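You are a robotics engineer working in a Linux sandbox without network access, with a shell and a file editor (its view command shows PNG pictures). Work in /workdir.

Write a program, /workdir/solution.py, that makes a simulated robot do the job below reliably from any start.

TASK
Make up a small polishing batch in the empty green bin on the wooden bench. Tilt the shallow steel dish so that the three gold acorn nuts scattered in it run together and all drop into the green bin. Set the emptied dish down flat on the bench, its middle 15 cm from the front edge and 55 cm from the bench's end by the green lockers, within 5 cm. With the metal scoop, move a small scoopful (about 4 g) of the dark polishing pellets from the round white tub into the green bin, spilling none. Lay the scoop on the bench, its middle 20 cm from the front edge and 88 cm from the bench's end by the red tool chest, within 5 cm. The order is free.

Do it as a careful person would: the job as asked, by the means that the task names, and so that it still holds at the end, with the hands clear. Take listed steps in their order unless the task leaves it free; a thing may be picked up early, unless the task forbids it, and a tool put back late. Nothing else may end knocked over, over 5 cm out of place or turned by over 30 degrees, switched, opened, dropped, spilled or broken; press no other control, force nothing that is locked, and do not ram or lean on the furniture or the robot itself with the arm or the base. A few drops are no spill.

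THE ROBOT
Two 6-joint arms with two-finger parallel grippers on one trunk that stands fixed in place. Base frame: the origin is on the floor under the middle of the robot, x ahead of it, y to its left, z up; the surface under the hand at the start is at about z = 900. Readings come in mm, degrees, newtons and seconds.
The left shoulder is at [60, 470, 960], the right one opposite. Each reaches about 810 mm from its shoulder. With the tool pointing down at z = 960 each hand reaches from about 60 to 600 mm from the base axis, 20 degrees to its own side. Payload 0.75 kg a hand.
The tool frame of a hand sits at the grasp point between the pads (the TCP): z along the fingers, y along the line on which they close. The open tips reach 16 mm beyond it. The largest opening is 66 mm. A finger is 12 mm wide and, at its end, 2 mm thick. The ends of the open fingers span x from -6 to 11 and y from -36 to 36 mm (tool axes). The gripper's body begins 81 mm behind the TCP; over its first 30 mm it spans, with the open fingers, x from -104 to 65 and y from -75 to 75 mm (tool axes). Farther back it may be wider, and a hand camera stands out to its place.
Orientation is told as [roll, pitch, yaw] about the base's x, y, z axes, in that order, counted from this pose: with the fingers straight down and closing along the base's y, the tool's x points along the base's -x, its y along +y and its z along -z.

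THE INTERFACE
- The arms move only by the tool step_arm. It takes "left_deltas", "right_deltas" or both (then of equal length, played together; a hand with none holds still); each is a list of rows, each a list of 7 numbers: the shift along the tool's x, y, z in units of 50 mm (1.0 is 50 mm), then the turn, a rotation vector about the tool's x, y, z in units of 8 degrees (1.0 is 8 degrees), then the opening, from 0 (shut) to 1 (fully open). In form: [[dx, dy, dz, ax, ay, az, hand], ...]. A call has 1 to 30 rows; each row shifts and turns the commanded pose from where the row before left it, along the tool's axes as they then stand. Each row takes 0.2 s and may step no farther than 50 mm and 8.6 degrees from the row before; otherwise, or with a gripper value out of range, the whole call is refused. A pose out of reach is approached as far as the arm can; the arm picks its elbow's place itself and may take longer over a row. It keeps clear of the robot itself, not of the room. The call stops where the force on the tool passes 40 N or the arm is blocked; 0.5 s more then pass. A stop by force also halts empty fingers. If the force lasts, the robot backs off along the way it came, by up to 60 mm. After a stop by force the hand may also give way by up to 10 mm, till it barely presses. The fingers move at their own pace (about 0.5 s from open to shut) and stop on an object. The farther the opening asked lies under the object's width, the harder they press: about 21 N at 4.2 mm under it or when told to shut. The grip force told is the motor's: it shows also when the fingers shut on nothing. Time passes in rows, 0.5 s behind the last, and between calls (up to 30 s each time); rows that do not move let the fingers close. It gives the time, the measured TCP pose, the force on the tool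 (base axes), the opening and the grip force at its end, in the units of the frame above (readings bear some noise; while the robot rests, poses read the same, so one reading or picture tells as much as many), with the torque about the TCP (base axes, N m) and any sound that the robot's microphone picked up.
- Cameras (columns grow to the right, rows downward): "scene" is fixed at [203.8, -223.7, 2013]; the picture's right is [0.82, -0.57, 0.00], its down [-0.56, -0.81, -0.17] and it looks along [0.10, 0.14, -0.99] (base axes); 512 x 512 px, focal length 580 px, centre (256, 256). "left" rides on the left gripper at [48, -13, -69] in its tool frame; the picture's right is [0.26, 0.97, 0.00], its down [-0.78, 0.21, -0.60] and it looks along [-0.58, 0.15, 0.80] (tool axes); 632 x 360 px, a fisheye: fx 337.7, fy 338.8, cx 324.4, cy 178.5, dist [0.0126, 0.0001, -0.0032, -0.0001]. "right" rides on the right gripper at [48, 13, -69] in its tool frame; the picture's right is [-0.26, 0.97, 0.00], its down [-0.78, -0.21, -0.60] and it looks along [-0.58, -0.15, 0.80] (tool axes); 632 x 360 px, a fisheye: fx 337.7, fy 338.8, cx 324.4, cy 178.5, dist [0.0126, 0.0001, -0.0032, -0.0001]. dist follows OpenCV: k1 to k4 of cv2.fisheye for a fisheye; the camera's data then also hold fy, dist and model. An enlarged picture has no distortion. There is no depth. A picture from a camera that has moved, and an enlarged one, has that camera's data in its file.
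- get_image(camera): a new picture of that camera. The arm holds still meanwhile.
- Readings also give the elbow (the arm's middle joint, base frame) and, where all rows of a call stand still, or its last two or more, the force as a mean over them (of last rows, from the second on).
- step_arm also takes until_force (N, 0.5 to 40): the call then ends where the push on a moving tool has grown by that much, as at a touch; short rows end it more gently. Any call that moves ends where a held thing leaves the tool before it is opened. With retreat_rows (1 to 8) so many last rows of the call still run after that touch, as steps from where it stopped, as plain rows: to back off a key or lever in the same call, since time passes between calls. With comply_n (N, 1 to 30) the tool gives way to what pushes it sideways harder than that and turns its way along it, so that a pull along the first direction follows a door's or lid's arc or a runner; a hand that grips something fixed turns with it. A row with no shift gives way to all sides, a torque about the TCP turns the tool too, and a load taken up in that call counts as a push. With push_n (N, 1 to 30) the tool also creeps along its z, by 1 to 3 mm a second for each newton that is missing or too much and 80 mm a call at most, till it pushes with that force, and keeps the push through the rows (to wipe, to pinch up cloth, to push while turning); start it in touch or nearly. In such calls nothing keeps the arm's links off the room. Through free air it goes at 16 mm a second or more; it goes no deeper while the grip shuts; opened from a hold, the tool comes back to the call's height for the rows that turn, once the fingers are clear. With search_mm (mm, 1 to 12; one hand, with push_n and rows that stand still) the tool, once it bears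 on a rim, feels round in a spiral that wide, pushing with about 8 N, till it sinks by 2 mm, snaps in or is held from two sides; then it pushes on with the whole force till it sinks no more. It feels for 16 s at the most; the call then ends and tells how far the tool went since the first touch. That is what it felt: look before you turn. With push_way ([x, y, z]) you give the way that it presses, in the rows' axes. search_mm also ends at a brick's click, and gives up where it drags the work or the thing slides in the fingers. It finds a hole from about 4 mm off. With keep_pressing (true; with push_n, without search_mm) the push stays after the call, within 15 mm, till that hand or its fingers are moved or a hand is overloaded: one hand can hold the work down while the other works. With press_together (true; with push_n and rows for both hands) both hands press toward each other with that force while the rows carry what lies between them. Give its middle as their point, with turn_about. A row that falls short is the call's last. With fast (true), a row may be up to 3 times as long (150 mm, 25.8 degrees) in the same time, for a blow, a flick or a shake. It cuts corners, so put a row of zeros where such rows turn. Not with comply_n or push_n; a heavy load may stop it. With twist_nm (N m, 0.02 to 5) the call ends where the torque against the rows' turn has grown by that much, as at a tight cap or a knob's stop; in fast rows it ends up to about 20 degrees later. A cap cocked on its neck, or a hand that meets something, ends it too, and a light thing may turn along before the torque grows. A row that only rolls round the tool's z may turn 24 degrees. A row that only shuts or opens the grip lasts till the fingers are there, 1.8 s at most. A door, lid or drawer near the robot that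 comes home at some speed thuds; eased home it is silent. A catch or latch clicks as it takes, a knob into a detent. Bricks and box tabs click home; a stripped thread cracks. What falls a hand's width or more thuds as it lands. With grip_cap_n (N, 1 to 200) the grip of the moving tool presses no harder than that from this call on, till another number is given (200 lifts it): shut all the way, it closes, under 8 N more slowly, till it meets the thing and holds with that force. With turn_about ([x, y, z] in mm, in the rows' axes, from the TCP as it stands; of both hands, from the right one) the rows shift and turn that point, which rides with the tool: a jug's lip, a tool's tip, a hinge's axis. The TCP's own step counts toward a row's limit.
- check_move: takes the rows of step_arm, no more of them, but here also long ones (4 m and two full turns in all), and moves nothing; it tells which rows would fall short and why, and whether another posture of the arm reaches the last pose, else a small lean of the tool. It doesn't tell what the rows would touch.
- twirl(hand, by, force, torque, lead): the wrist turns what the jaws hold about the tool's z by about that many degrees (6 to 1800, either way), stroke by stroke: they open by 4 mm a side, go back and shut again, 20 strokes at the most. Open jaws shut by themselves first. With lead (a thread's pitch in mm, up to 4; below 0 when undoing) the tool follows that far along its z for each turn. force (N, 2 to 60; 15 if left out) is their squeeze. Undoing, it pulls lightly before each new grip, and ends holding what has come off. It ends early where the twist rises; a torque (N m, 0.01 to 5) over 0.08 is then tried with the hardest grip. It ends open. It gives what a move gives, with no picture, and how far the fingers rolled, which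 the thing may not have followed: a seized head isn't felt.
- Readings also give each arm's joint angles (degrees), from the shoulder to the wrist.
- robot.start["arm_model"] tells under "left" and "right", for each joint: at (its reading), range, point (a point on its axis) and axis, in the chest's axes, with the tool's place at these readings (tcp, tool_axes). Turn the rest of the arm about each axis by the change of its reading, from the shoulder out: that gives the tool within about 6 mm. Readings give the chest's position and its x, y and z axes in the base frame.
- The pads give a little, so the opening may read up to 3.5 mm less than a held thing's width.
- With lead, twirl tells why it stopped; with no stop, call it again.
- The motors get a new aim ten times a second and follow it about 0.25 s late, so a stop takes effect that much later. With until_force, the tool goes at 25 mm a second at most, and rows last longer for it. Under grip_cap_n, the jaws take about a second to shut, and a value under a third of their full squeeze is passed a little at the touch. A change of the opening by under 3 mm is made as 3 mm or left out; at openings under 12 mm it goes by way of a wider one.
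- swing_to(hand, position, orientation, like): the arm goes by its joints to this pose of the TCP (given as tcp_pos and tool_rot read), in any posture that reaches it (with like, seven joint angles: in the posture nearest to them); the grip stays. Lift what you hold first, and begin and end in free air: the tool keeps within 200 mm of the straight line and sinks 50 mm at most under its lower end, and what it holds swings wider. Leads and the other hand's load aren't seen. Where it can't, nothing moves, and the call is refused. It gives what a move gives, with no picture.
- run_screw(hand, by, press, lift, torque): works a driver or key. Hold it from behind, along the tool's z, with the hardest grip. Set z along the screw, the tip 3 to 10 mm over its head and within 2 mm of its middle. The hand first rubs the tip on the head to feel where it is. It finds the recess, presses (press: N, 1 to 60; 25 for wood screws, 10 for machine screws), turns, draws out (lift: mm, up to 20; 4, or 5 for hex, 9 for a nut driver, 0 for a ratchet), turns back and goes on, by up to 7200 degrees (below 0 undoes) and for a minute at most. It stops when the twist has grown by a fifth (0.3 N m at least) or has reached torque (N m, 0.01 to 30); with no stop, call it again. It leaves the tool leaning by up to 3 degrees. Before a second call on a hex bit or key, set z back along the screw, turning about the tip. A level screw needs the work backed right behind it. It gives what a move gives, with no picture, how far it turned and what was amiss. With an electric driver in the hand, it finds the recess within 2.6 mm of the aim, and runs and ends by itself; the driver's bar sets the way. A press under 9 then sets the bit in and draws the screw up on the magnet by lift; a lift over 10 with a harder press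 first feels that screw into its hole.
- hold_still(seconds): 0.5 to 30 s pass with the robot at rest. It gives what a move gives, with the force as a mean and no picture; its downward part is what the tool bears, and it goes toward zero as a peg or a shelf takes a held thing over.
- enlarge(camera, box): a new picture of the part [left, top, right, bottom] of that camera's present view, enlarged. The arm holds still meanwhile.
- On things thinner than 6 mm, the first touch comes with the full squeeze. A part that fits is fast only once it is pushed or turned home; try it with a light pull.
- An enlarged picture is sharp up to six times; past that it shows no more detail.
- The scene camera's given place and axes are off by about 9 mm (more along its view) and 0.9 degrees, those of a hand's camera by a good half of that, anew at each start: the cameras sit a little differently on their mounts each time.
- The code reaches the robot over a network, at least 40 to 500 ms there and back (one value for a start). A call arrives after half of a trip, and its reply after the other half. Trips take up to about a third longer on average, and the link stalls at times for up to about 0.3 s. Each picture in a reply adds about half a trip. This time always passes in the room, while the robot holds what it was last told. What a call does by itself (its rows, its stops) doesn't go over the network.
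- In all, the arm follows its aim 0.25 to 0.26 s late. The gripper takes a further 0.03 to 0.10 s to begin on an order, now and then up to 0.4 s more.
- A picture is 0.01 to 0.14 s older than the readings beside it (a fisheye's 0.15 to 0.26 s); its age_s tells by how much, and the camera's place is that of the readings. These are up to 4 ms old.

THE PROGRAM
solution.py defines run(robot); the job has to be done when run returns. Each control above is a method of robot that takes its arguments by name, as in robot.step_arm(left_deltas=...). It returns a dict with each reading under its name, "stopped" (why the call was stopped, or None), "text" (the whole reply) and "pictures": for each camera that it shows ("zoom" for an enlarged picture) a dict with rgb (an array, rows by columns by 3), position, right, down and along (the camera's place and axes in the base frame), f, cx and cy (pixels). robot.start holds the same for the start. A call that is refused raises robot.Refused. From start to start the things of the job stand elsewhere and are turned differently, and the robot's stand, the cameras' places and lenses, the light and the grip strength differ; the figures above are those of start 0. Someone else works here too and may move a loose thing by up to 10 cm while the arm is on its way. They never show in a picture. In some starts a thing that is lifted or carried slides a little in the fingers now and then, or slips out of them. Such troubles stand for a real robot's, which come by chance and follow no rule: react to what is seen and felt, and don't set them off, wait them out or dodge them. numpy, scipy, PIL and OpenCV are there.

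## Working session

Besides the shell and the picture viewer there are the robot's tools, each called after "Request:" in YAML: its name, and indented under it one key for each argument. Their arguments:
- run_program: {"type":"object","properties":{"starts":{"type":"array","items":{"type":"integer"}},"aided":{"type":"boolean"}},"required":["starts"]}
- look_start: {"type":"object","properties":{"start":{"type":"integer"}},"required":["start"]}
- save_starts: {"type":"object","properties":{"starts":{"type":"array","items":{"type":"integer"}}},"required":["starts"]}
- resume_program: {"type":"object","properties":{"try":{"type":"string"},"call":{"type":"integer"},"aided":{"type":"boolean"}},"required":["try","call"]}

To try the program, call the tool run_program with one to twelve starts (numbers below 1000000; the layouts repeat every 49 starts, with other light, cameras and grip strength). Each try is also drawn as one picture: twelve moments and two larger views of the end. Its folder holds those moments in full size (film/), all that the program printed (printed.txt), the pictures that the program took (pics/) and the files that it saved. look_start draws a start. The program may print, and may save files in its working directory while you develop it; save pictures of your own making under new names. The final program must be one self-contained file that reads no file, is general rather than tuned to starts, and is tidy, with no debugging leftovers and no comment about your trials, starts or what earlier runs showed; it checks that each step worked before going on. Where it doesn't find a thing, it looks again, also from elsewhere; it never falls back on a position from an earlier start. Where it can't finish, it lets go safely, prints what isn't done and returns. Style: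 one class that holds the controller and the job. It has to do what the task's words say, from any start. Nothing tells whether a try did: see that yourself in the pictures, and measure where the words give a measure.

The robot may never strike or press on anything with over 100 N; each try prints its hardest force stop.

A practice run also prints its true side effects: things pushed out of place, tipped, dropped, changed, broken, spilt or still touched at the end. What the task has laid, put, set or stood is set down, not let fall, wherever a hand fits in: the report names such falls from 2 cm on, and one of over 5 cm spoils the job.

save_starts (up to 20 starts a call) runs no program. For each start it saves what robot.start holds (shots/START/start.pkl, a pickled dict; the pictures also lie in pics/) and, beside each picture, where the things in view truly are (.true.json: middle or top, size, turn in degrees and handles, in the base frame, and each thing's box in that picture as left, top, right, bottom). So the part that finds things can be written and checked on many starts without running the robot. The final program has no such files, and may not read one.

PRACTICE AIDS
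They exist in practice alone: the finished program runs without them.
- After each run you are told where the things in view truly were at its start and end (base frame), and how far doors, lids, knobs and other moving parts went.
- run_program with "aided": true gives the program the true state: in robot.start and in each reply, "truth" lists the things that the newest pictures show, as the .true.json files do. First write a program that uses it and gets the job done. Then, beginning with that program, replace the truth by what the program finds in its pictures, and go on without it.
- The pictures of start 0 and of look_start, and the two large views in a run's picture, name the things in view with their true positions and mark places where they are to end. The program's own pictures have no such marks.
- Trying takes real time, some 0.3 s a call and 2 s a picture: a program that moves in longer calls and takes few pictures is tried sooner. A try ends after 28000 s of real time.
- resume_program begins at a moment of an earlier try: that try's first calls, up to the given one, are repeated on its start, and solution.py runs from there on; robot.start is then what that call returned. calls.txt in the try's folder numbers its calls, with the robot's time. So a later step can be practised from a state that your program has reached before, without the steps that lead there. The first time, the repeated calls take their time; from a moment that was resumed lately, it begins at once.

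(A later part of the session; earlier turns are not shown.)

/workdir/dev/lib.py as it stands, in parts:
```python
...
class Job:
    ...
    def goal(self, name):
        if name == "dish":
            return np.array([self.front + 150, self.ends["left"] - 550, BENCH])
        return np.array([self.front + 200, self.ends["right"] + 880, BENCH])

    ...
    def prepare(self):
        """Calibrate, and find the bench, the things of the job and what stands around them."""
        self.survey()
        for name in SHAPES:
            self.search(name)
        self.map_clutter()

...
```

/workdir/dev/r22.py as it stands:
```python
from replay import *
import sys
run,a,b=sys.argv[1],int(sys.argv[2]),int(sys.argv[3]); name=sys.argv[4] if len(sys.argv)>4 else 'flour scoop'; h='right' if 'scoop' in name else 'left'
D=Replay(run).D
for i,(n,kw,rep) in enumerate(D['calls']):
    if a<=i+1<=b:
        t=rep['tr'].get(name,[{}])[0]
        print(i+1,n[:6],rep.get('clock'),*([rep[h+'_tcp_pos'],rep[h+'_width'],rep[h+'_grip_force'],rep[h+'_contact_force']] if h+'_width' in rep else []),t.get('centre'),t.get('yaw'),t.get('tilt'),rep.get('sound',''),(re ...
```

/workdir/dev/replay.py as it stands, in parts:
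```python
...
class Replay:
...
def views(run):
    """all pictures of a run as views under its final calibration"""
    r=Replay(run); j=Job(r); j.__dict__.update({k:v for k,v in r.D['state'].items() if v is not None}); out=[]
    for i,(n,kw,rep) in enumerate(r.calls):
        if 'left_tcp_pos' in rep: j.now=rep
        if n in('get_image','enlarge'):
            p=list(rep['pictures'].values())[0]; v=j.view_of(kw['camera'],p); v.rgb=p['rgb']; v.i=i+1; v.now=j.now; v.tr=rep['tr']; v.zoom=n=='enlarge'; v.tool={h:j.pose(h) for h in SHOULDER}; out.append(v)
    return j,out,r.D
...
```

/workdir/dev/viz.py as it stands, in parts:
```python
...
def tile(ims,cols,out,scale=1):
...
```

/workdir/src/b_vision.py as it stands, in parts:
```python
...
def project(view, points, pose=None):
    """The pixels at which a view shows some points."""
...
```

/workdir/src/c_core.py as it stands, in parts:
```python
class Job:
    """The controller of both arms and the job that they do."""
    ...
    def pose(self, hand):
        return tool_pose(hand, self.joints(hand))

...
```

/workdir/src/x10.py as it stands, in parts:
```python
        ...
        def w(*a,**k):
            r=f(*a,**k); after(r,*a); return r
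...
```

Request:
run_program:
  starts: [130,133,134,135,136,138,139,140,141,142,144,145]
  aided: true

```text
start 130: the program ran to its end; ended at 318 s after 160 calls; force stops 2, the hardest at 40 N; side effects: none; picture: runs/039_start130/film.png
truly, at the start (base frame, mm): parts dish middle [370.0, 200.0, 912.0], turned 0.0 degrees; finished bin middle [370.0, 30.0, 930.0], turned 90.0 degrees; tarnished acorn nut middle [340.0, 220.0, 919.0], turned 0.0 degrees; tarnished acorn nut middle [370.0, 175.0, 919.0], turned 0.0 degrees; tarnished acorn nut middle [400.0, 220.0, 919.0], turned 0.0 degrees; main bench top top [630.0, -200.0, 900.0], turned -90.0 degrees; flour scoop middle [390.0, -374.0, 921.0], turned 5.0 degrees; tub of tumbling media middle [390.0, -144.0, 940.0], turned 92.0 degrees; idle screw middle [549.0, -350.0, 970.0], turned to 0.0 degrees (shut 0.0, open 180.0); carburettor top middle [600.0, -350.0, 1025.0], turned -90.0 degrees; new spark plug middle [590.0, 460.0, 944.0], turned 0.0 degrees; used spark plug middle [590.0, 420.0, 944.0], turned 0.0 degrees; horn fuse middle [600.0, -514.0, 937.0], turned -90.0 degrees; sooty spark plug middle [590.0, 380.0, 944.0], turned 0.0 degrees; choke knob middle [628.0, -388.0, 998.0], slid to -0.0 (shut 0.0, open 15.0); lamp fuse middle [600.0, -560.0, 937.0], turned -90.0 degrees
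truly, at the end (base frame, mm): parts dish middle [388.0, 296.0, 912.0], turned -1.0 degrees; finished bin middle [362.0, 33.0, 930.0], turned 90.0 degrees; tarnished acorn nut middle [321.0, 25.0, 919.0], turned 135.0 degrees; tarnished acorn nut middle [354.0, 65.0, 919.0], turned 29.0 degrees; tarnished acorn nut middle [399.0, 20.0, 919.0], turned -27.0 degrees; main bench top top [630.0, -200.0, 900.0], turned -90.0 degrees; flour scoop middle [433.0, -369.0, 921.0], turned 30.0 degrees; tub of tumbling media middle [391.0, -144.0, 940.0], turned 92.0 degrees
truly, parts that move: idle screw turns from 0 (shut) to 180 (open) degrees: 0 at the start, 0 to 0 on the way, 0 at the end; choke knob slides from 0 (shut) to 15 (open) mm: -0 at the start, -0 to -0 on the way, -0 at the end; remote button slides from 0 (shut) to 5 (open) mm: -0 at the start, -0 to -0 on the way, -0 at the end; fuse drawer slides from 0 (shut) to 304 (open) mm: 0 at the start, 0 to 0 on the way, 0 at the end; supply switch turns from 0 (shut) to 50 (open) degrees: -0 at the start, -0 to -0 on the way, -0 at the end; bearing drawer slides from 0 (shut) to 304 (open) mm: 0 at the start, 0 to 0 on the way, 0 at the end; voltage dial turns from 0 (shut) to 180 (open) degrees: 0 at the start, 0 to 0 on the way, 0 at the end; relay drawer slides from 0 (shut) to 304 (open) mm: 0 at the start, 0 to 0 on the way, 0 at the end
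pel 0; p14 a226; p1 a252; tip bin; STOP 92 row 3 (right hand): the force on the tool passed its limit 
Interrupted: the scoop was stopped on its way
STOP 94 row 3 (right hand): the force on the tool passed its limit 
Interrupted: the scoop was stopped on its way
#105 pel 9; dish nuts 3; #147 dish nuts 0; bin nuts 3;

start 133: the program ran to its end; ended at 470 s after 235 calls; force stops 0; side effects: none; picture: runs/039_start133/film.png
truly, at the start (base frame, mm): parts dish middle [370.0, 150.0, 912.0], turned 0.0 degrees; finished bin middle [370.0, -20.0, 930.0], turned 90.0 degrees; tarnished acorn nut middle [340.0, 170.0, 919.0], turned 0.0 degrees; tarnished acorn nut middle [370.0, 125.0, 919.0], turned 0.0 degrees; tarnished acorn nut middle [400.0, 170.0, 919.0], turned 0.0 degrees; main bench top top [630.0, -250.0, 900.0], turned -90.0 degrees; flour scoop middle [367.0, -387.0, 921.0], turned 156.0 degrees; tub of tumbling media middle [381.0, -198.0, 940.0], turned 95.0 degrees; idle screw middle [549.0, -400.0, 970.0], turned to 0.0 degrees (shut 0.0, open 180.0); carburettor top middle [600.0, -400.0, 1025.0], turned -90.0 degrees; choke knob middle [628.0, -438.0, 998.0], slid to -0.0 (shut 0.0, open 15.0); new spark plug middle [590.0, 410.0, 944.0], turned 0.0 degrees; used spark plug middle [590.0, 370.0, 944.0], turned 0.0 degrees; carburettor middle [606.0, -400.0, 957.0], turned -90.0 degrees; hex bolt middle [530.0, 650.0, 924.0], turned 17.0 degrees; horn fuse middle [600.0, -564.0, 937.0], turned -90.0 degrees
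truly, at the end (base frame, mm): parts dish middle [384.0, 244.0, 912.0], turned 0.0 degrees; finished bin middle [371.0, -18.0, 930.0], turned 89.0 degrees; tarnished acorn nut middle [311.0, 20.0, 917.0], turned 43.0 degrees; tarnished acorn nut middle [412.0, -21.0, 919.0], turned 111.0 degrees; tarnished acorn nut middle [318.0, -16.0, 919.0], turned 80.0 degrees; main bench top top [630.0, -250.0, 900.0], turned -90.0 degrees; flour scoop middle [435.0, -422.0, 921.0], turned 60.0 degrees; tub of tumbling media middle [381.0, -198.0, 940.0], turned 95.0 degrees
truly, parts that move: idle screw turns from 0 (shut) to 180 (open) degrees: 0 at the start, 0 to 0 on the way, 0 at the end; choke knob slides from 0 (shut) to 15 (open) mm: -0 at the start, -0 to -0 on the way, -0 at the end; remote button slides from 0 (shut) to 5 (open) mm: -0 at the start, -0 to -0 on the way, -0 at the end; fuse drawer slides from 0 (shut) to 304 (open) mm: 0 at the start, 0 to 0 on the way, 0 at the end; supply switch turns from 0 (shut) to 50 (open) degrees: -0 at the start, -0 to -0 on the way, -0 at the end; bearing drawer slides from 0 (shut) to 304 (open) mm: 0 at the start, 0 to 0 on the way, 0 at the end; voltage dial turns from 0 (shut) to 180 (open) degrees: 0 at the start, 0 to 0 on the way, 0 at the end; relay drawer slides from 0 (shut) to 304 (open) mm: 0 at the start, 0 to 0 on the way, 0 at the end
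pel 0; p14 a30; p15 a150; p5 a140; p9 a163; p11 a169; tip bin; #128 pel 5; p4 a153; tip bin; #180 pel 9; dish nuts 3; #222 dish nuts 0; bin nuts 3;

start 134: the program ran to its end; ended at 517 s after 269 calls; force stops 0; side effects: none; picture: runs/039_start134/film.png
truly, at the start (base frame, mm): parts dish middle [470.0, 200.0, 912.0], turned 0.0 degrees; finished bin middle [456.0, 23.0, 930.0], turned 88.0 degrees; tarnished acorn nut middle [440.0, 220.0, 919.0], turned 0.0 degrees; tarnished acorn nut middle [470.0, 175.0, 919.0], turned 0.0 degrees; tarnished acorn nut middle [500.0, 220.0, 919.0], turned 0.0 degrees; main bench top top [730.0, -200.0, 900.0], turned -90.0 degrees; flour scoop middle [447.0, -404.0, 921.0], turned -26.0 degrees; tub of tumbling media middle [485.0, -145.0, 940.0], turned 175.0 degrees; idle screw middle [649.0, -350.0, 970.0], turned to 0.0 degrees (shut 0.0, open 180.0); bearing drawer middle [490.0, -444.0, 767.0], slid to 0.0 (shut 0.0, open 304.0); relay drawer middle [490.0, 533.0, 767.0], slid to 0.0 (shut 0.0, open 304.0); carburettor top middle [700.0, -350.0, 1025.0], turned -90.0 degrees; new spark plug middle [690.0, 460.0, 944.0], turned 0.0 degrees; used spark plug middle [690.0, 420.0, 944.0], turned 0.0 degrees
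truly, at the end (base frame, mm): parts dish middle [480.0, 297.0, 912.0], turned 0.0 degrees; finished bin middle [453.0, 14.0, 930.0], turned 91.0 degrees; tarnished acorn nut middle [392.0, -10.0, 917.0], turned 132.0 degrees; tarnished acorn nut middle [462.0, -6.0, 917.0], turned 132.0 degrees; tarnished acorn nut middle [428.0, -17.0, 917.0], turned -4.0 degrees; main bench top top [730.0, -200.0, 900.0], turned -90.0 degrees; flour scoop middle [525.0, -367.0, 921.0], turned -165.0 degrees; tub of tumbling media middle [485.0, -145.0, 940.0], turned 175.0 degrees
truly, parts that move: idle screw turns from 0 (shut) to 180 (open) degrees: 0 at the start, 0 to 0 on the way, 0 at the end; bearing drawer slides from 0 (shut) to 304 (open) mm: 0 at the start, 0 to 0 on the way, 0 at the end; relay drawer slides from 0 (shut) to 304 (open) mm: 0 at the start, 0 to 0 on the way, 0 at the end; choke knob slides from 0 (shut) to 15 (open) mm: -0 at the start, -0 to -0 on the way, -0 at the end; fuse drawer slides from 0 (shut) to 304 (open) mm: 0 at the start, 0 to 0 on the way, 0 at the end; supply switch turns from 0 (shut) to 50 (open) degrees: -0 at the start, -0 to -0 on the way, -0 at the end; voltage dial turns from 0 (shut) to 180 (open) degrees: 0 at the start, 0 to 0 on the way, 0 at the end
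pel 0; Interrupted: the scoop has been moved
#63 pel 0; p14 a32; p15 a193; p3 a151; p8 a177; p10 a170; tip bin; #148 pel 5; p4 a27; p5 a69; p0 a103; tip bin; #216 pel 8; dish nuts 3; #258 dish nuts 0; bin nuts 3;

start 135: the program ran to its end; ended at 380 s after 183 calls; force stops 0; side effects: none; picture: runs/039_start135/film.png
truly, at the start (base frame, mm): parts dish middle [420.0, 150.0, 912.0], turned 0.0 degrees; finished bin middle [420.0, -20.0, 930.0], turned 90.0 degrees; tarnished acorn nut middle [390.0, 170.0, 919.0], turned 0.0 degrees; tarnished acorn nut middle [420.0, 125.0, 919.0], turned 0.0 degrees; tarnished acorn nut middle [450.0, 170.0, 919.0], turned 0.0 degrees; main bench top top [680.0, -250.0, 900.0], turned -90.0 degrees; flour scoop middle [454.0, -492.0, 921.0], turned -142.0 degrees; tub of tumbling media middle [379.0, -190.0, 940.0], turned 170.0 degrees; new spark plug middle [640.0, 410.0, 944.0], turned 0.0 degrees; hex bolt middle [580.0, 650.0, 924.0], turned 17.0 degrees; relay drawer middle [440.0, 483.0, 767.0], slid to 0.0 (shut 0.0, open 304.0); used spark plug middle [640.0, 370.0, 944.0], turned 0.0 degrees; sooty spark plug middle [640.0, 330.0, 944.0], turned 0.0 degrees; fitted spark plug middle [650.0, -115.0, 1001.0], turned -90.0 degrees; spark plug rack middle [640.0, 350.0, 912.0], turned -90.0 degrees; idle screw middle [599.0, -400.0, 970.0], turned to 0.0 degrees (shut 0.0, open 180.0)
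truly, at the end (base frame, mm): parts dish middle [435.0, 245.0, 912.0], turned 0.0 degrees; finished bin middle [425.0, -11.0, 930.0], turned 95.0 degrees; tarnished acorn nut middle [481.0, 1.0, 917.0], turned 17.0 degrees; tarnished acorn nut middle [463.0, -30.0, 919.0], turned 98.0 degrees; tarnished acorn nut middle [450.0, 11.0, 917.0], turned -126.0 degrees; main bench top top [680.0, -250.0, 900.0], turned -90.0 degrees; flour scoop middle [476.0, -410.0, 921.0], turned -150.0 degrees; tub of tumbling media middle [379.0, -190.0, 940.0], turned 171.0 degrees
truly, parts that move: relay drawer slides from 0 (shut) to 304 (open) mm: 0 at the start, 0 to 0 on the way, 0 at the end; idle screw turns from 0 (shut) to 180 (open) degrees: 0 at the start, 0 to 0 on the way, 0 at the end; choke knob slides from 0 (shut) to 15 (open) mm: -0 at the start, -0 to -0 on the way, -0 at the end; bearing drawer slides from 0 (shut) to 304 (open) mm: 0 at the start, 0 to 0 on the way, 0 at the end; supply switch turns from 0 (shut) to 50 (open) degrees: -0 at the start, -0 to -0 on the way, -0 at the end; fuse drawer slides from 0 (shut) to 304 (open) mm: 0 at the start, 0 to 0 on the way, 0 at the end; voltage dial turns from 0 (shut) to 180 (open) degrees: 0 at the start, 0 to 0 on the way, 0 at the end
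pel 0; p14 a168; p4 a204; p2 a214; p5 a214; p8 a213; tip bin; #128 pel 7; dish nuts 3; #170 dish nuts 0; bin nuts 3;

start 136: the program ran to its end; ended at 450 s after 218 calls; force stops 0; side effects: none; picture: runs/039_start136/film.png
truly, at the start (base frame, mm): parts dish middle [370.0, 150.0, 912.0], turned 0.0 degrees; finished bin middle [370.0, -20.0, 930.0], turned 90.0 degrees; tarnished acorn nut middle [340.0, 170.0, 919.0], turned 0.0 degrees; tarnished acorn nut middle [370.0, 125.0, 919.0], turned 0.0 degrees; tarnished acorn nut middle [400.0, 170.0, 919.0], turned 0.0 degrees; main bench top top [630.0, -250.0, 900.0], turned -90.0 degrees; flour scoop middle [450.0, -475.0, 921.0], turned 112.0 degrees; tub of tumbling media middle [370.0, -190.0, 940.0], turned 0.0 degrees; new spark plug middle [590.0, 410.0, 944.0], turned 0.0 degrees; idle screw middle [549.0, -400.0, 970.0], turned to 0.0 degrees (shut 0.0, open 180.0); carburettor top middle [600.0, -400.0, 1025.0], turned -90.0 degrees; hex bolt middle [530.0, 650.0, 924.0], turned 17.0 degrees; used spark plug middle [590.0, 370.0, 944.0], turned 0.0 degrees; sooty spark plug middle [590.0, 330.0, 944.0], turned 0.0 degrees; relay drawer middle [390.0, 483.0, 767.0], slid to 0.0 (shut 0.0, open 304.0); spark plug rack middle [590.0, 350.0, 912.0], turned -90.0 degrees
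truly, at the end (base frame, mm): parts dish middle [385.0, 238.0, 912.0], turned 0.0 degrees; finished bin middle [365.0, -25.0, 930.0], turned 90.0 degrees; tarnished acorn nut middle [311.0, -56.0, 919.0], turned -26.0 degrees; tarnished acorn nut middle [302.0, 11.0, 917.0], turned 179.0 degrees; tarnished acorn nut middle [389.0, -46.0, 919.0], turned 7.0 degrees; main bench top top [630.0, -250.0, 900.0], turned -90.0 degrees; flour scoop middle [432.0, -421.0, 921.0], turned -179.0 degrees; tub of tumbling media middle [370.0, -190.0, 940.0], turned 0.0 degrees
truly, parts that move: idle screw turns from 0 (shut) to 180 (open) degrees: 0 at the start, 0 to 0.1 on the way, 0.1 at the end; relay drawer slides from 0 (shut) to 304 (open) mm: 0 at the start, 0 to 0 on the way, 0 at the end; choke knob slides from 0 (shut) to 15 (open) mm: -0 at the start, -0 to -0 on the way, -0 at the end; remote button slides from 0 (shut) to 5 (open) mm: -0 at the start, -0 to -0 on the way, -0 at the end; supply switch turns from 0 (shut) to 50 (open) degrees: -0 at the start, -0 to -0 on the way, -0 at the end; bearing drawer slides from 0 (shut) to 304 (open) mm: 0 at the start, 0 to 0 on the way, 0 at the end; voltage dial turns from 0 (shut) to 180 (open) degrees: 0 at the start, 0 to 0 on the way, 0 at the end; fuse drawer slides from 0 (shut) to 304 (open) mm: 0 at the start, 0 to 0 on the way, 0 at the end
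pel 1; p12 a157; p3 a156; p6 a244; tip bin; #111 pel 6; p2 a79; tip bin; #163 pel 8; dish nuts 3; #205 dish nuts 0; bin nuts 3;

start 138: the program ran to its end; ended at 577 s after 298 calls; force stops 0; side effects: none; picture: runs/039_start138/film.png
truly, at the start (base frame, mm): parts dish middle [470.0, 200.0, 912.0], turned 0.0 degrees; finished bin middle [483.0, 35.0, 930.0], turned -77.0 degrees; tarnished acorn nut middle [440.0, 220.0, 919.0], turned 0.0 degrees; tarnished acorn nut middle [470.0, 175.0, 919.0], turned 0.0 degrees; tarnished acorn nut middle [500.0, 220.0, 919.0], turned 0.0 degrees; main bench top top [730.0, -200.0, 900.0], turned -90.0 degrees; flour scoop middle [455.0, -414.0, 921.0], turned -93.0 degrees; tub of tumbling media middle [475.0, -151.0, 940.0], turned 84.0 degrees; relay drawer middle [490.0, 533.0, 767.0], slid to 0.0 (shut 0.0, open 304.0); new spark plug middle [690.0, 460.0, 944.0], turned 0.0 degrees; used spark plug middle [690.0, 420.0, 944.0], turned 0.0 degrees
truly, at the end (base frame, mm): parts dish middle [481.0, 295.0, 912.0], turned -1.0 degrees; finished bin middle [486.0, 34.0, 930.0], turned -78.0 degrees; tarnished acorn nut middle [463.0, 2.0, 919.0], turned 13.0 degrees; tarnished acorn nut middle [469.0, 58.0, 919.0], turned 77.0 degrees; tarnished acorn nut middle [532.0, 21.0, 919.0], turned 57.0 degrees; main bench top top [730.0, -200.0, 900.0], turned -90.0 degrees; flour scoop middle [520.0, -371.0, 921.0], turned -151.0 degrees; tub of tumbling media middle [475.0, -151.0, 940.0], turned 84.0 degrees
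truly, parts that move: relay drawer slides from 0 (shut) to 304 (open) mm: 0 at the start, 0 to 0 on the way, 0 at the end; idle screw turns from 0 (shut) to 180 (open) degrees: 0 at the start, 0 to 0 on the way, 0 at the end; bearing drawer slides from 0 (shut) to 304 (open) mm: 0 at the start, 0 to 0 on the way, 0 at the end; choke knob slides from 0 (shut) to 15 (open) mm: -0 at the start, -0 to -0 on the way, -0 at the end; fuse drawer slides from 0 (shut) to 304 (open) mm: 0 at the start, 0 to 0 on the way, 0 at the end; supply switch turns from 0 (shut) to 50 (open) degrees: -0 at the start, -0 to -0 on the way, -0 at the end; voltage dial turns from 0 (shut) to 180 (open) degrees: 0 at the start, 0 to 0 on the way, 0 at the end
pel 0; Interrupted: the scoop has slid in the fingers
#73 pel 0; p14 a125; p7 a148; p9 a139; p12 a142; p15 a146; tip bin; #160 pel 4; STOP 183 row 6 (right hand): the held thing left the tool; the comma
Interrupted: the scoop is not in the hand
#186 pel 4; p6 a32; p7 a124; tip bin; #245 pel 7; dish nuts 3; #287 dish nuts 0; bin nuts 3;

start 139: the program ran to its end; ended at 282 s after 145 calls; force stops 0; side effects: none; picture: runs/039_start139/film.png
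truly, at the start (base frame, mm): parts dish middle [370.0, 250.0, 912.0], turned 0.0 degrees; finished bin middle [346.0, 80.0, 930.0], turned 103.0 degrees; tarnished acorn nut middle [340.0, 270.0, 919.0], turned 0.0 degrees; tarnished acorn nut middle [370.0, 225.0, 919.0], turned 0.0 degrees; tarnished acorn nut middle [400.0, 270.0, 919.0], turned 0.0 degrees; main bench top top [630.0, -150.0, 900.0], turned -90.0 degrees; flour scoop middle [391.0, -410.0, 921.0], turned 152.0 degrees; tub of tumbling media middle [363.0, -100.0, 940.0], turned -83.0 degrees; idle screw middle [549.0, -300.0, 970.0], turned to 0.0 degrees (shut 0.0, open 180.0); used spark plug middle [590.0, 470.0, 944.0], turned 0.0 degrees; sooty spark plug middle [590.0, 430.0, 944.0], turned 0.0 degrees; new spark plug middle [590.0, 510.0, 944.0], turned 0.0 degrees; horn fuse middle [600.0, -464.0, 937.0], turned -90.0 degrees; carburettor top middle [600.0, -300.0, 1025.0], turned -90.0 degrees; lamp fuse middle [600.0, -510.0, 937.0], turned -90.0 degrees; fan fuse middle [600.0, -556.0, 937.0], turned -90.0 degrees
truly, at the end (base frame, mm): parts dish middle [382.0, 347.0, 912.0], turned -1.0 degrees; finished bin middle [344.0, 75.0, 930.0], turned 104.0 degrees; tarnished acorn nut middle [317.0, 46.0, 919.0], turned -138.0 degrees; tarnished acorn nut middle [278.0, 97.0, 926.0], turned -75.0 degrees; tarnished acorn nut middle [318.0, 106.0, 917.0], turned 129.0 degrees; main bench top top [630.0, -150.0, 900.0], turned -90.0 degrees; flour scoop middle [422.0, -322.0, 921.0], turned 151.0 degrees; tub of tumbling media middle [363.0, -100.0, 940.0], turned -83.0 degrees
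truly, parts that move: idle screw turns from 0 (shut) to 180 (open) degrees: 0 at the start, 0 to 0 on the way, 0 at the end; choke knob slides from 0 (shut) to 15 (open) mm: -0 at the start, -0 to -0 on the way, -0 at the end; bearing drawer slides from 0 (shut) to 304 (open) mm: 0 at the start, 0 to 0 on the way, 0 at the end; relay drawer slides from 0 (shut) to 304 (open) mm: 0 at the start, 0 to 0 on the way, 0 at the end; remote button slides from 0 (shut) to 5 (open) mm: -0 at the start, -0 to -0 on the way, -0 at the end; fuse drawer slides from 0 (shut) to 304 (open) mm: 0 at the start, 0 to 0 on the way, 0 at the end; voltage dial turns from 0 (shut) to 180 (open) degrees: 0 at the start, 0 to 0 on the way, 0 at the end; supply switch turns from 0 (shut) to 50 (open) degrees: -0 at the start, -0 to -0 on the way, -0 at the end
pel 0; p14 a325; tip bin; #92 pel 9; dish nuts 3; #134 dish nuts 0; bin nuts 3;

start 140: the program ran to its end; ended at 310 s after 162 calls; force stops 0; side effects: none; picture: runs/039_start140/film.png
truly, at the start (base frame, mm): parts dish middle [470.0, 200.0, 912.0], turned 0.0 degrees; finished bin middle [397.0, 17.0, 930.0], turned 93.0 degrees; tarnished acorn nut middle [440.0, 220.0, 919.0], turned 0.0 degrees; tarnished acorn nut middle [470.0, 175.0, 919.0], turned 0.0 degrees; tarnished acorn nut middle [500.0, 220.0, 919.0], turned 0.0 degrees; main bench top top [730.0, -200.0, 900.0], turned -90.0 degrees; flour scoop middle [437.0, -400.0, 921.0], turned 145.0 degrees; tub of tumbling media middle [470.0, -140.0, 940.0], turned 0.0 degrees; idle screw middle [649.0, -350.0, 970.0], turned to 0.0 degrees (shut 0.0, open 180.0); bearing drawer middle [490.0, -444.0, 767.0], slid to 0.0 (shut 0.0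, open 304.0); carburettor top middle [700.0, -350.0, 1025.0], turned -90.0 degrees; relay drawer middle [490.0, 533.0, 767.0], slid to 0.0 (shut 0.0, open 304.0); new spark plug middle [690.0, 460.0, 944.0], turned 0.0 degrees; used spark plug middle [690.0, 420.0, 944.0], turned 0.0 degrees
truly, at the end (base frame, mm): parts dish middle [477.0, 296.0, 912.0], turned 1.0 degrees; finished bin middle [401.0, 0.0, 930.0], turned 88.0 degrees; tarnished acorn nut middle [346.0, -15.0, 919.0], turned -60.0 degrees; tarnished acorn nut middle [449.0, 29.0, 919.0], turned 168.0 degrees; tarnished acorn nut middle [459.0, -3.0, 919.0], turned 6.0 degrees; main bench top top [730.0, -200.0, 900.0], turned -90.0 degrees; flour scoop middle [528.0, -364.0, 921.0], turned 136.0 degrees; tub of tumbling media middle [470.0, -140.0, 940.0], turned 0.0 degrees
truly, parts that move: idle screw turns from 0 (shut) to 180 (open) degrees: 0 at the start, 0 to 0 on the way, 0 at the end; bearing drawer slides from 0 (shut) to 304 (open) mm: 0 at the start, 0 to 0 on the way, 0 at the end; relay drawer slides from 0 (shut) to 304 (open) mm: 0 at the start, 0 to 0 on the way, 0 at the end; choke knob slides from 0 (shut) to 15 (open) mm: -0 at the start, -0 to -0 on the way, -0 at the end; fuse drawer slides from 0 (shut) to 304 (open) mm: 0 at the start, 0 to 0 on the way, 0 at the end; voltage dial turns from 0 (shut) to 180 (open) degrees: 0 at the start, 0 to 0 on the way, 0 at the end; supply switch turns from 0 (shut) to 50 (open) degrees: -0 at the start, -0 to -0 on the way, -0 at the end
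pel 0; p14 a190; p3 a203; p5 a311; tip bin; #109 pel 8; dish nuts 3; #151 dish nuts 0; bin nuts 3;

start 141: the program ran to its end; ended at 279 s after 144 calls; force stops 0; side effects: none; picture: runs/039_start141/film.png
truly, at the start (base frame, mm): parts dish middle [420.0, 250.0, 912.0], turned 0.0 degrees; finished bin middle [420.0, 80.0, 930.0], turned 90.0 degrees; tarnished acorn nut middle [390.0, 270.0, 919.0], turned 0.0 degrees; tarnished acorn nut middle [420.0, 225.0, 919.0], turned 0.0 degrees; tarnished acorn nut middle [450.0, 270.0, 919.0], turned 0.0 degrees; main bench top top [680.0, -150.0, 900.0], turned -90.0 degrees; flour scoop middle [465.0, -355.0, 921.0], turned 150.0 degrees; tub of tumbling media middle [413.0, -83.0, 940.0], turned -95.0 degrees; idle screw middle [599.0, -300.0, 970.0], turned to 0.0 degrees (shut 0.0, open 180.0); used spark plug middle [640.0, 470.0, 944.0], turned 0.0 degrees; new spark plug middle [640.0, 510.0, 944.0], turned 0.0 degrees; sooty spark plug middle [640.0, 430.0, 944.0], turned 0.0 degrees; horn fuse middle [650.0, -464.0, 937.0], turned -90.0 degrees; carburettor top middle [650.0, -300.0, 1025.0], turned -90.0 degrees; lamp fuse middle [650.0, -510.0, 937.0], turned -90.0 degrees; fan fuse middle [650.0, -556.0, 937.0], turned -90.0 degrees
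truly, at the end (base frame, mm): parts dish middle [442.0, 344.0, 912.0], turned -1.0 degrees; finished bin middle [422.0, 79.0, 930.0], turned 89.0 degrees; tarnished acorn nut middle [475.0, 67.0, 917.0], turned -63.0 degrees; tarnished acorn nut middle [368.0, 113.0, 917.0], turned 26.0 degrees; tarnished acorn nut middle [482.0, 113.0, 917.0], turned -92.0 degrees; main bench top top [680.0, -150.0, 900.0], turned -90.0 degrees; flour scoop middle [476.0, -314.0, 921.0], turned 29.0 degrees; tub of tumbling media middle [413.0, -83.0, 940.0], turned -95.0 degrees
truly, parts that move: idle screw turns from 0 (shut) to 180 (open) degrees: 0 at the start, 0 to 0 on the way, 0 at the end; choke knob slides from 0 (shut) to 15 (open) mm: -0 at the start, -0 to -0 on the way, -0 at the end; bearing drawer slides from 0 (shut) to 304 (open) mm: 0 at the start, 0 to 0 on the way, 0 at the end; relay drawer slides from 0 (shut) to 304 (open) mm: 0 at the start, 0 to 0 on the way, 0 at the end; fuse drawer slides from 0 (shut) to 304 (open) mm: 0 at the start, 0 to 0 on the way, 0 at the end; supply switch turns from 0 (shut) to 50 (open) degrees: -0 at the start, -0 to -0 on the way, -0 at the end; voltage dial turns from 0 (shut) to 180 (open) degrees: 0 at the start, 0 to 0 on the way, 0 at the end; spark test button slides from 0 (shut) to 5 (open) mm: -0 at the start, -0 to -0 on the way, -0 at the end
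pel 0; p14 a301; tip bin; #91 pel 9; dish nuts 3; #133 dish nuts 0; bin nuts 3;

start 142: the program ran to its end; ended at 575 s after 239 calls; force stops 0; side effects: none; picture: runs/039_start142/film.png
truly, at the start (base frame, mm): parts dish middle [420.0, 200.0, 912.0], turned 0.0 degrees; finished bin middle [438.0, 28.0, 930.0], turned -84.0 degrees; tarnished acorn nut middle [390.0, 220.0, 919.0], turned 0.0 degrees; tarnished acorn nut middle [420.0, 175.0, 919.0], turned 0.0 degrees; tarnished acorn nut middle [450.0, 220.0, 919.0], turned 0.0 degrees; flour scoop middle [453.0, -432.0, 921.0], turned 56.0 degrees; tub of tumbling media middle [420.0, -140.0, 940.0], turned 0.0 degrees; idle screw middle [599.0, -350.0, 970.0], turned to 0.0 degrees (shut 0.0, open 180.0); carburettor top middle [650.0, -350.0, 1025.0], turned -90.0 degrees; new spark plug middle [640.0, 460.0, 944.0], turned 0.0 degrees; used spark plug middle [640.0, 420.0, 944.0], turned 0.0 degrees; sooty spark plug middle [640.0, 380.0, 944.0], turned 0.0 degrees; horn fuse middle [650.0, -514.0, 937.0], turned -90.0 degrees; bearing drawer middle [440.0, -444.0, 767.0], slid to 0.0 (shut 0.0, open 304.0); choke knob middle [678.0, -388.0, 998.0], slid to -0.0 (shut 0.0, open 15.0); relay drawer middle [440.0, 533.0, 767.0], slid to 0.0 (shut 0.0, open 304.0)
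truly, at the end (base frame, mm): parts dish middle [429.0, 296.0, 912.0], turned 0.0 degrees; finished bin middle [436.0, 11.0, 930.0], turned -77.0 degrees; tarnished acorn nut middle [381.0, 30.0, 919.0], turned 129.0 degrees; tarnished acorn nut middle [469.0, 43.0, 917.0], turned -128.0 degrees; tarnished acorn nut middle [476.0, -7.0, 917.0], turned 164.0 degrees; flour scoop middle [487.0, -364.0, 921.0], turned 60.0 degrees; tub of tumbling media middle [424.0, -142.0, 940.0], turned 1.0 degrees
truly, parts that move: idle screw turns from 0 (shut) to 180 (open) degrees: 0 at the start, 0 to 0 on the way, 0 at the end; bearing drawer slides from 0 (shut) to 304 (open) mm: 0 at the start, 0 to 0 on the way, 0 at the end; choke knob slides from 0 (shut) to 15 (open) mm: -0 at the start, -0 to -0 on the way, -0 at the end; relay drawer slides from 0 (shut) to 304 (open) mm: 0 at the start, 0 to 0 on the way, 0 at the end; fuse drawer slides from 0 (shut) to 304 (open) mm: 0 at the start, 0 to 0 on the way, 0 at the end; supply switch turns from 0 (shut) to 50 (open) degrees: -0 at the start, -0 to -0 on the way, -0 at the end; voltage dial turns from 0 (shut) to 180 (open) degrees: 0 at the start, 0 to 0 on the way, 0 at the end; spark test button slides from 0 (shut) to 5 (open) mm: -0 at the start, -0 to -0 on the way, -0 at the end
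pel 1; p12 a340; tip tub; p12 a219; tip bin; #105 pel 6; p2 a183; tip tub; p2 a187; tip tub; p2 a110; tip bin; #186 pel 10; dish nuts 3; #228 dish nuts 0; bin nuts 3;

start 144: the program ran to its end; ended at 345 s after 179 calls; force stops 0; side effects: none; picture: runs/039_start144/film.png
truly, at the start (base frame, mm): parts dish middle [420.0, 200.0, 912.0], turned 0.0 degrees; finished bin middle [407.0, 22.0, 930.0], turned 109.0 degrees; tarnished acorn nut middle [390.0, 220.0, 919.0], turned 0.0 degrees; tarnished acorn nut middle [420.0, 175.0, 919.0], turned 0.0 degrees; tarnished acorn nut middle [450.0, 220.0, 919.0], turned 0.0 degrees; main bench top top [680.0, -200.0, 900.0], turned -90.0 degrees; flour scoop middle [418.0, -383.0, 921.0], turned -138.0 degrees; tub of tumbling media middle [413.0, -158.0, 940.0], turned 93.0 degrees; new spark plug middle [640.0, 460.0, 944.0], turned 0.0 degrees; used spark plug middle [640.0, 420.0, 944.0], turned 0.0 degrees; sooty spark plug middle [640.0, 380.0, 944.0], turned 0.0 degrees; relay drawer middle [440.0, 533.0, 767.0], slid to 0.0 (shut 0.0, open 304.0); idle screw middle [599.0, -350.0, 970.0], turned to 0.0 degrees (shut 0.0, open 180.0); spark plug rack middle [640.0, 400.0, 912.0], turned -90.0 degrees; carburettor top middle [650.0, -350.0, 1025.0], turned -90.0 degrees; hex bolt middle [580.0, 700.0, 924.0], turned 17.0 degrees
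truly, at the end (base frame, mm): parts dish middle [429.0, 299.0, 912.0], turned 1.0 degrees; finished bin middle [402.0, 20.0, 930.0], turned 109.0 degrees; tarnished acorn nut middle [359.0, 12.0, 917.0], turned 38.0 degrees; tarnished acorn nut middle [334.0, 35.0, 917.0], turned -119.0 degrees; tarnished acorn nut middle [422.0, 21.0, 919.0], turned 173.0 degrees; main bench top top [680.0, -200.0, 900.0], turned -90.0 degrees; flour scoop middle [486.0, -372.0, 950.0], turned -167.0 degrees; tub of tumbling media middle [413.0, -158.0, 940.0], turned 93.0 degrees
truly, parts that move: relay drawer slides from 0 (shut) to 304 (open) mm: 0 at the start, 0 to 0 on the way, 0 at the end; idle screw turns from 0 (shut) to 180 (open) degrees: 0 at the start, 0 to 3.7 on the way, 3.7 at the end; choke knob slides from 0 (shut) to 15 (open) mm: -0 at the start, -0 to -0 on the way, -0 at the end; bearing drawer slides from 0 (shut) to 304 (open) mm: 0 at the start, 0 to 0 on the way, 0 at the end; supply switch turns from 0 (shut) to 50 (open) degrees: -0 at the start, -0 to -0 on the way, -0 at the end; voltage dial turns from 0 (shut) to 180 (open) degrees: 0 at the start, 0 to 0 on the way, 0 at the end; fuse drawer slides from 0 (shut) to 304 (open) mm: 0 at the start, 0 to 0 on the way, 0 at the end
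pel 0; p14 a162; p5 a201; p2 a196; p6 a207; p8 a269; tip bin; #126 pel 7; dish nuts 3; #168 dish nuts 0; bin nuts 5;

start 145: the program ran to its end; ended at 522 s after 237 calls; force stops 0; side effects: none; picture: runs/039_start145/film.png
truly, at the start (base frame, mm): parts dish middle [420.0, 150.0, 912.0], turned 0.0 degrees; finished bin middle [420.0, -20.0, 930.0], turned 90.0 degrees; tarnished acorn nut middle [390.0, 170.0, 919.0], turned 0.0 degrees; tarnished acorn nut middle [420.0, 125.0, 919.0], turned 0.0 degrees; tarnished acorn nut middle [450.0, 170.0, 919.0], turned 0.0 degrees; main bench top top [680.0, -250.0, 900.0], turned -90.0 degrees; flour scoop middle [332.0, -429.0, 921.0], turned 101.0 degrees; tub of tumbling media middle [372.0, -183.0, 940.0], turned -5.0 degrees; new spark plug middle [640.0, 410.0, 944.0], turned 0.0 degrees; hex bolt middle [580.0, 650.0, 924.0], turned 17.0 degrees; relay drawer middle [440.0, 483.0, 767.0], slid to 0.0 (shut 0.0, open 304.0); used spark plug middle [640.0, 370.0, 944.0], turned 0.0 degrees; sooty spark plug middle [640.0, 330.0, 944.0], turned 0.0 degrees; fitted spark plug middle [650.0, -115.0, 1001.0], turned -90.0 degrees; spark plug rack middle [640.0, 350.0, 912.0], turned -90.0 degrees; idle screw middle [599.0, -400.0, 970.0], turned to 0.0 degrees (shut 0.0, open 180.0)
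truly, at the end (base frame, mm): parts dish middle [433.0, 245.0, 912.0], turned 0.0 degrees; finished bin middle [418.0, -26.0, 930.0], turned 91.0 degrees; tarnished acorn nut middle [421.0, -16.0, 919.0], turned -155.0 degrees; tarnished acorn nut middle [388.0, -8.0, 917.0], turned -71.0 degrees; tarnished acorn nut middle [474.0, 0.0, 917.0], turned -163.0 degrees; main bench top top [680.0, -250.0, 900.0], turned -90.0 degrees; flour scoop middle [480.0, -422.0, 921.0], turned -180.0 degrees; tub of tumbling media middle [372.0, -183.0, 940.0], turned -5.0 degrees
truly, parts that move: relay drawer slides from 0 (shut) to 304 (open) mm: 0 at the start, 0 to 0 on the way, 0 at the end; idle screw turns from 0 (shut) to 180 (open) degrees: 0 at the start, 0 to 0 on the way, 0 at the end; choke knob slides from 0 (shut) to 15 (open) mm: -0 at the start, -0 to -0 on the way, -0 at the end; bearing drawer slides from 0 (shut) to 304 (open) mm: 0 at the start, 0 to 0 on the way, 0 at the end; supply switch turns from 0 (shut) to 50 (open) degrees: -0 at the start, -0 to -0 on the way, -0 at the end; voltage dial turns from 0 (shut) to 180 (open) degrees: 0 at the start, 0 to 0 on the way, 0 at the end; fuse drawer slides from 0 (shut) to 304 (open) mm: 0 at the start, 0 to 0 on the way, 0 at the end
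pel 0; STOP 64 row 6 (right hand): the held thing left the tool; the comma
Interrupted: the scoop is not in the hand
#68 #98 p14 a110; p8 a169; p4 a242; p0 a224; p4 a279; tip bin; #182 pel 9; dish nuts 3; #224 dish nuts 0; bin nuts 3;
```

```bash
cd /workdir/dev; python3 r22.py 039_start144 112 126 | cut -c1-170; python3 r22.py 039_start130 86 104 | cut -c1-170; cat > u11.py <<'E'
# replay up to the clutter map and draw it
from replay import *
import sys,os
ims=[]
for run in sys.argv[1:]:
    r=Replay(run); j=Job(r); j.prepare(); v,room=j.clutter
    im=v.rgb.copy(); im[room==0]=im[room==0]//2+np.uint8([127,0,0])
    u=project(v,j.goal('scoop')).astype(int); cv2.circle(im,tuple(u),2,(0,255,255),-1)
    _,vs,D=views(run); last=[w for w in vs if w.camera=='scene' and w.zoom and np.linalg.norm(project(w,j.goal('scoop'))-256)<80][-1]
    x,y=np.clip(u-128,0,256); ims+=[cv2.resize(im[y:y+256,x:x+256],None,fx=2,fy=2),last.rgb]
    print(run,v.pose[0],j.goal('scoop'))
if os.path.exists('m.png'): os.remove('m.png')
tile(ims,2,'m.png',0.85)
E
python3 u11.py 039_start144 039_start136 039_start130
```

```text
112 step_a 193.4 [445.9, 88.5, 1121.3] 1.7 32.7 [-8.9, -18.7, -7.1] [465.0, 69.0, 1094.0] 41.0 55  
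113 get_im None [465.0, 69.0, 1094.0] 41.0 55  
114 get_im None [465.0, 69.0, 1094.0] 41.0 55  
115 step_a 199.7 [353.3, 12.7, 1076.5] 1.7 33.0 [0.1, 2.0, 5.0] [392.0, 5.0, 1064.0] -140.0 114  
116 hold_s 201.8 [353.3, 12.5, 1075.7] 1.7 33.1 [-0.7, 0.8, 3.8] [392.0, 5.0, 1064.0] -140.0 114  
117 step_a 205.0 [449.2, 85.1, 1135.2] 1.7 32.8 [-14.7, -25.0, -12.5] [468.0, 65.0, 1107.0] 41.0 55  
118 step_a 211.3 [473.5, -393.1, 1102.4] 1.7 33.1 [17.2, 3.9, 3.8] [486.0, -362.0, 1086.0] -164.0 5  
119 step_a 213.3 [477.4, -391.4, 986.1] 3.6 33.0 [1.2, -0.1, 9.6] [490.0, -360.0, 975.0] -163.0 13  
120 get_im None [490.0, -360.0, 975.0] -163.0 14  
121 step_a 215.2 [477.5, -396.5, 959.5] 6.5 33.1 [1.1, 3.5, 11.0] [489.0, -365.0, 959.0] -166.0 29  
122 step_a 216.8 [476.1, -402.0, 950.1] 7.4 33.3 [-7.2, -1.7, -0.9] [488.0, -371.0, 950.0] -167.0 33  stopped in row 5 (right hand): the force on the tool changed by as m
123 step_a 218.0 [476.1, -402.3, 950.1] 23.6 0.1 [-2.9, -0.9, -0.5] [487.0, -373.0, 951.0] -168.0 39  
124 step_a 220.2 [477.6, -405.0, 1020.4] 23.6 0.0 [0.3, 0.8, -9.2] [486.0, -372.0, 950.0] -167.0 32  
125 step_a 221.8 [475.6, -404.4, 1110.4] 23.6 0.1 [-18.2, -1.8, -11.5] [486.0, -372.0, 950.0] -167.0 32  
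126 step_a 228.0 [173.9, -633.5, 1228.5] 23.6 0.0 [5.7, -4.3, 8.5] [486.0, -372.0, 950.0] -167.0 32  
86 step_a 142.8 [428.0, 83.8, 1118.6] 1.8 33.2 [-8.5, -18.1, -6.2] [439.0, 66.0, 1094.0] 30.0 55  
87 get_im None [439.0, 66.0, 1094.0] 30.0 55  
88 get_im None [439.0, 66.0, 1094.0] 30.0 55  
89 step_a 149.2 [323.6, 27.7, 1081.8] 1.8 32.9 [1.2, 2.9, 5.1] [358.0, 19.0, 1068.0] -150.0 114  
90 hold_s 151.3 [322.9, 28.1, 1080.9] 1.8 32.9 [0.8, 2.1, 4.7] [357.0, 19.0, 1068.0] -150.0 114  
91 step_a 154.6 [430.9, 85.6, 1132.0] 1.8 32.7 [-15.0, -30.4, -15.1] [442.0, 67.0, 1108.0] 29.0 55  
92 step_a 155.9 [439.4, 69.1, 1138.1] 1.8 32.8 [-2.1, -2.6, 2.0] [448.0, 51.0, 1112.0] 21.0 53  stopped in row 3 (right hand): the force on the tool passed its limit 
93 step_a 157.1 [439.7, 69.9, 1138.3] 1.8 32.5 [3.4, 6.1, 8.0] [448.0, 52.0, 1112.0] 21.0 54  
94 step_a 158.3 [445.7, 50.6, 1142.0] 1.8 33.3 [-13.3, -24.1, -11.5] [451.0, 33.0, 1115.0] 13.0 52  stopped in row 3 (right hand): the force on the tool passed its limit 
95 step_a 159.5 [445.7, 51.3, 1141.6] 1.8 33.2 [-14.3, -26.8, -14.0] [452.0, 34.0, 1114.0] 14.0 52  
96 step_a 163.5 [443.6, -336.7, 1108.0] 1.8 32.8 [2.4, 2.5, 5.3] [436.0, -366.0, 1090.0] 30.0 5  
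97 step_a 165.7 [441.6, -338.5, 974.3] 1.8 32.8 [3.5, 0.2, 6.3] [435.0, -368.0, 956.0] 30.0 4  
98 get_im None [435.0, -368.0, 956.0] 30.0 4  
99 step_a 167.6 [440.4, -337.4, 946.8] 1.8 32.8 [2.9, -0.2, 6.2] [434.0, -368.0, 931.0] 29.0 3  
100 step_a 169.5 [439.0, -337.2, 935.8] 1.8 32.7 [-7.3, -3.4, -4.4] [433.0, -368.0, 921.0] 30.0 4  stopped in row 5 (right hand): the force on the tool changed by as muc
101 step_a 171.1 [439.2, -337.9, 935.8] 22.9 0.1 [1.0, -0.9, 0.7] [433.0, -369.0, 921.0] 30.0 1  
102 step_a 173.3 [437.5, -336.5, 1003.4] 22.9 0.1 [-1.1, -0.6, -9.5] [433.0, -369.0, 921.0] 30.0 0  
103 step_a 175.1 [436.2, -336.6, 1113.9] 22.9 0.0 [-18.5, -7.1, -12.6] [433.0, -369.0, 921.0] 30.0 0  
104 step_a 181.7 [208.4, -632.3, 1217.3] 22.9 0.0 [7.7, -7.1, 12.7] [433.0, -369.0, 921.0] 30.0 0  
039_start144 [ 637.7  146.9 2027.5] [ 491. -375.  900.]
039_start136 [ 594.7  156.2 2091.4] [ 437. -421.  900.]
039_start130 [ 405.     4.  2021.2] [ 437. -363.  900.]
```

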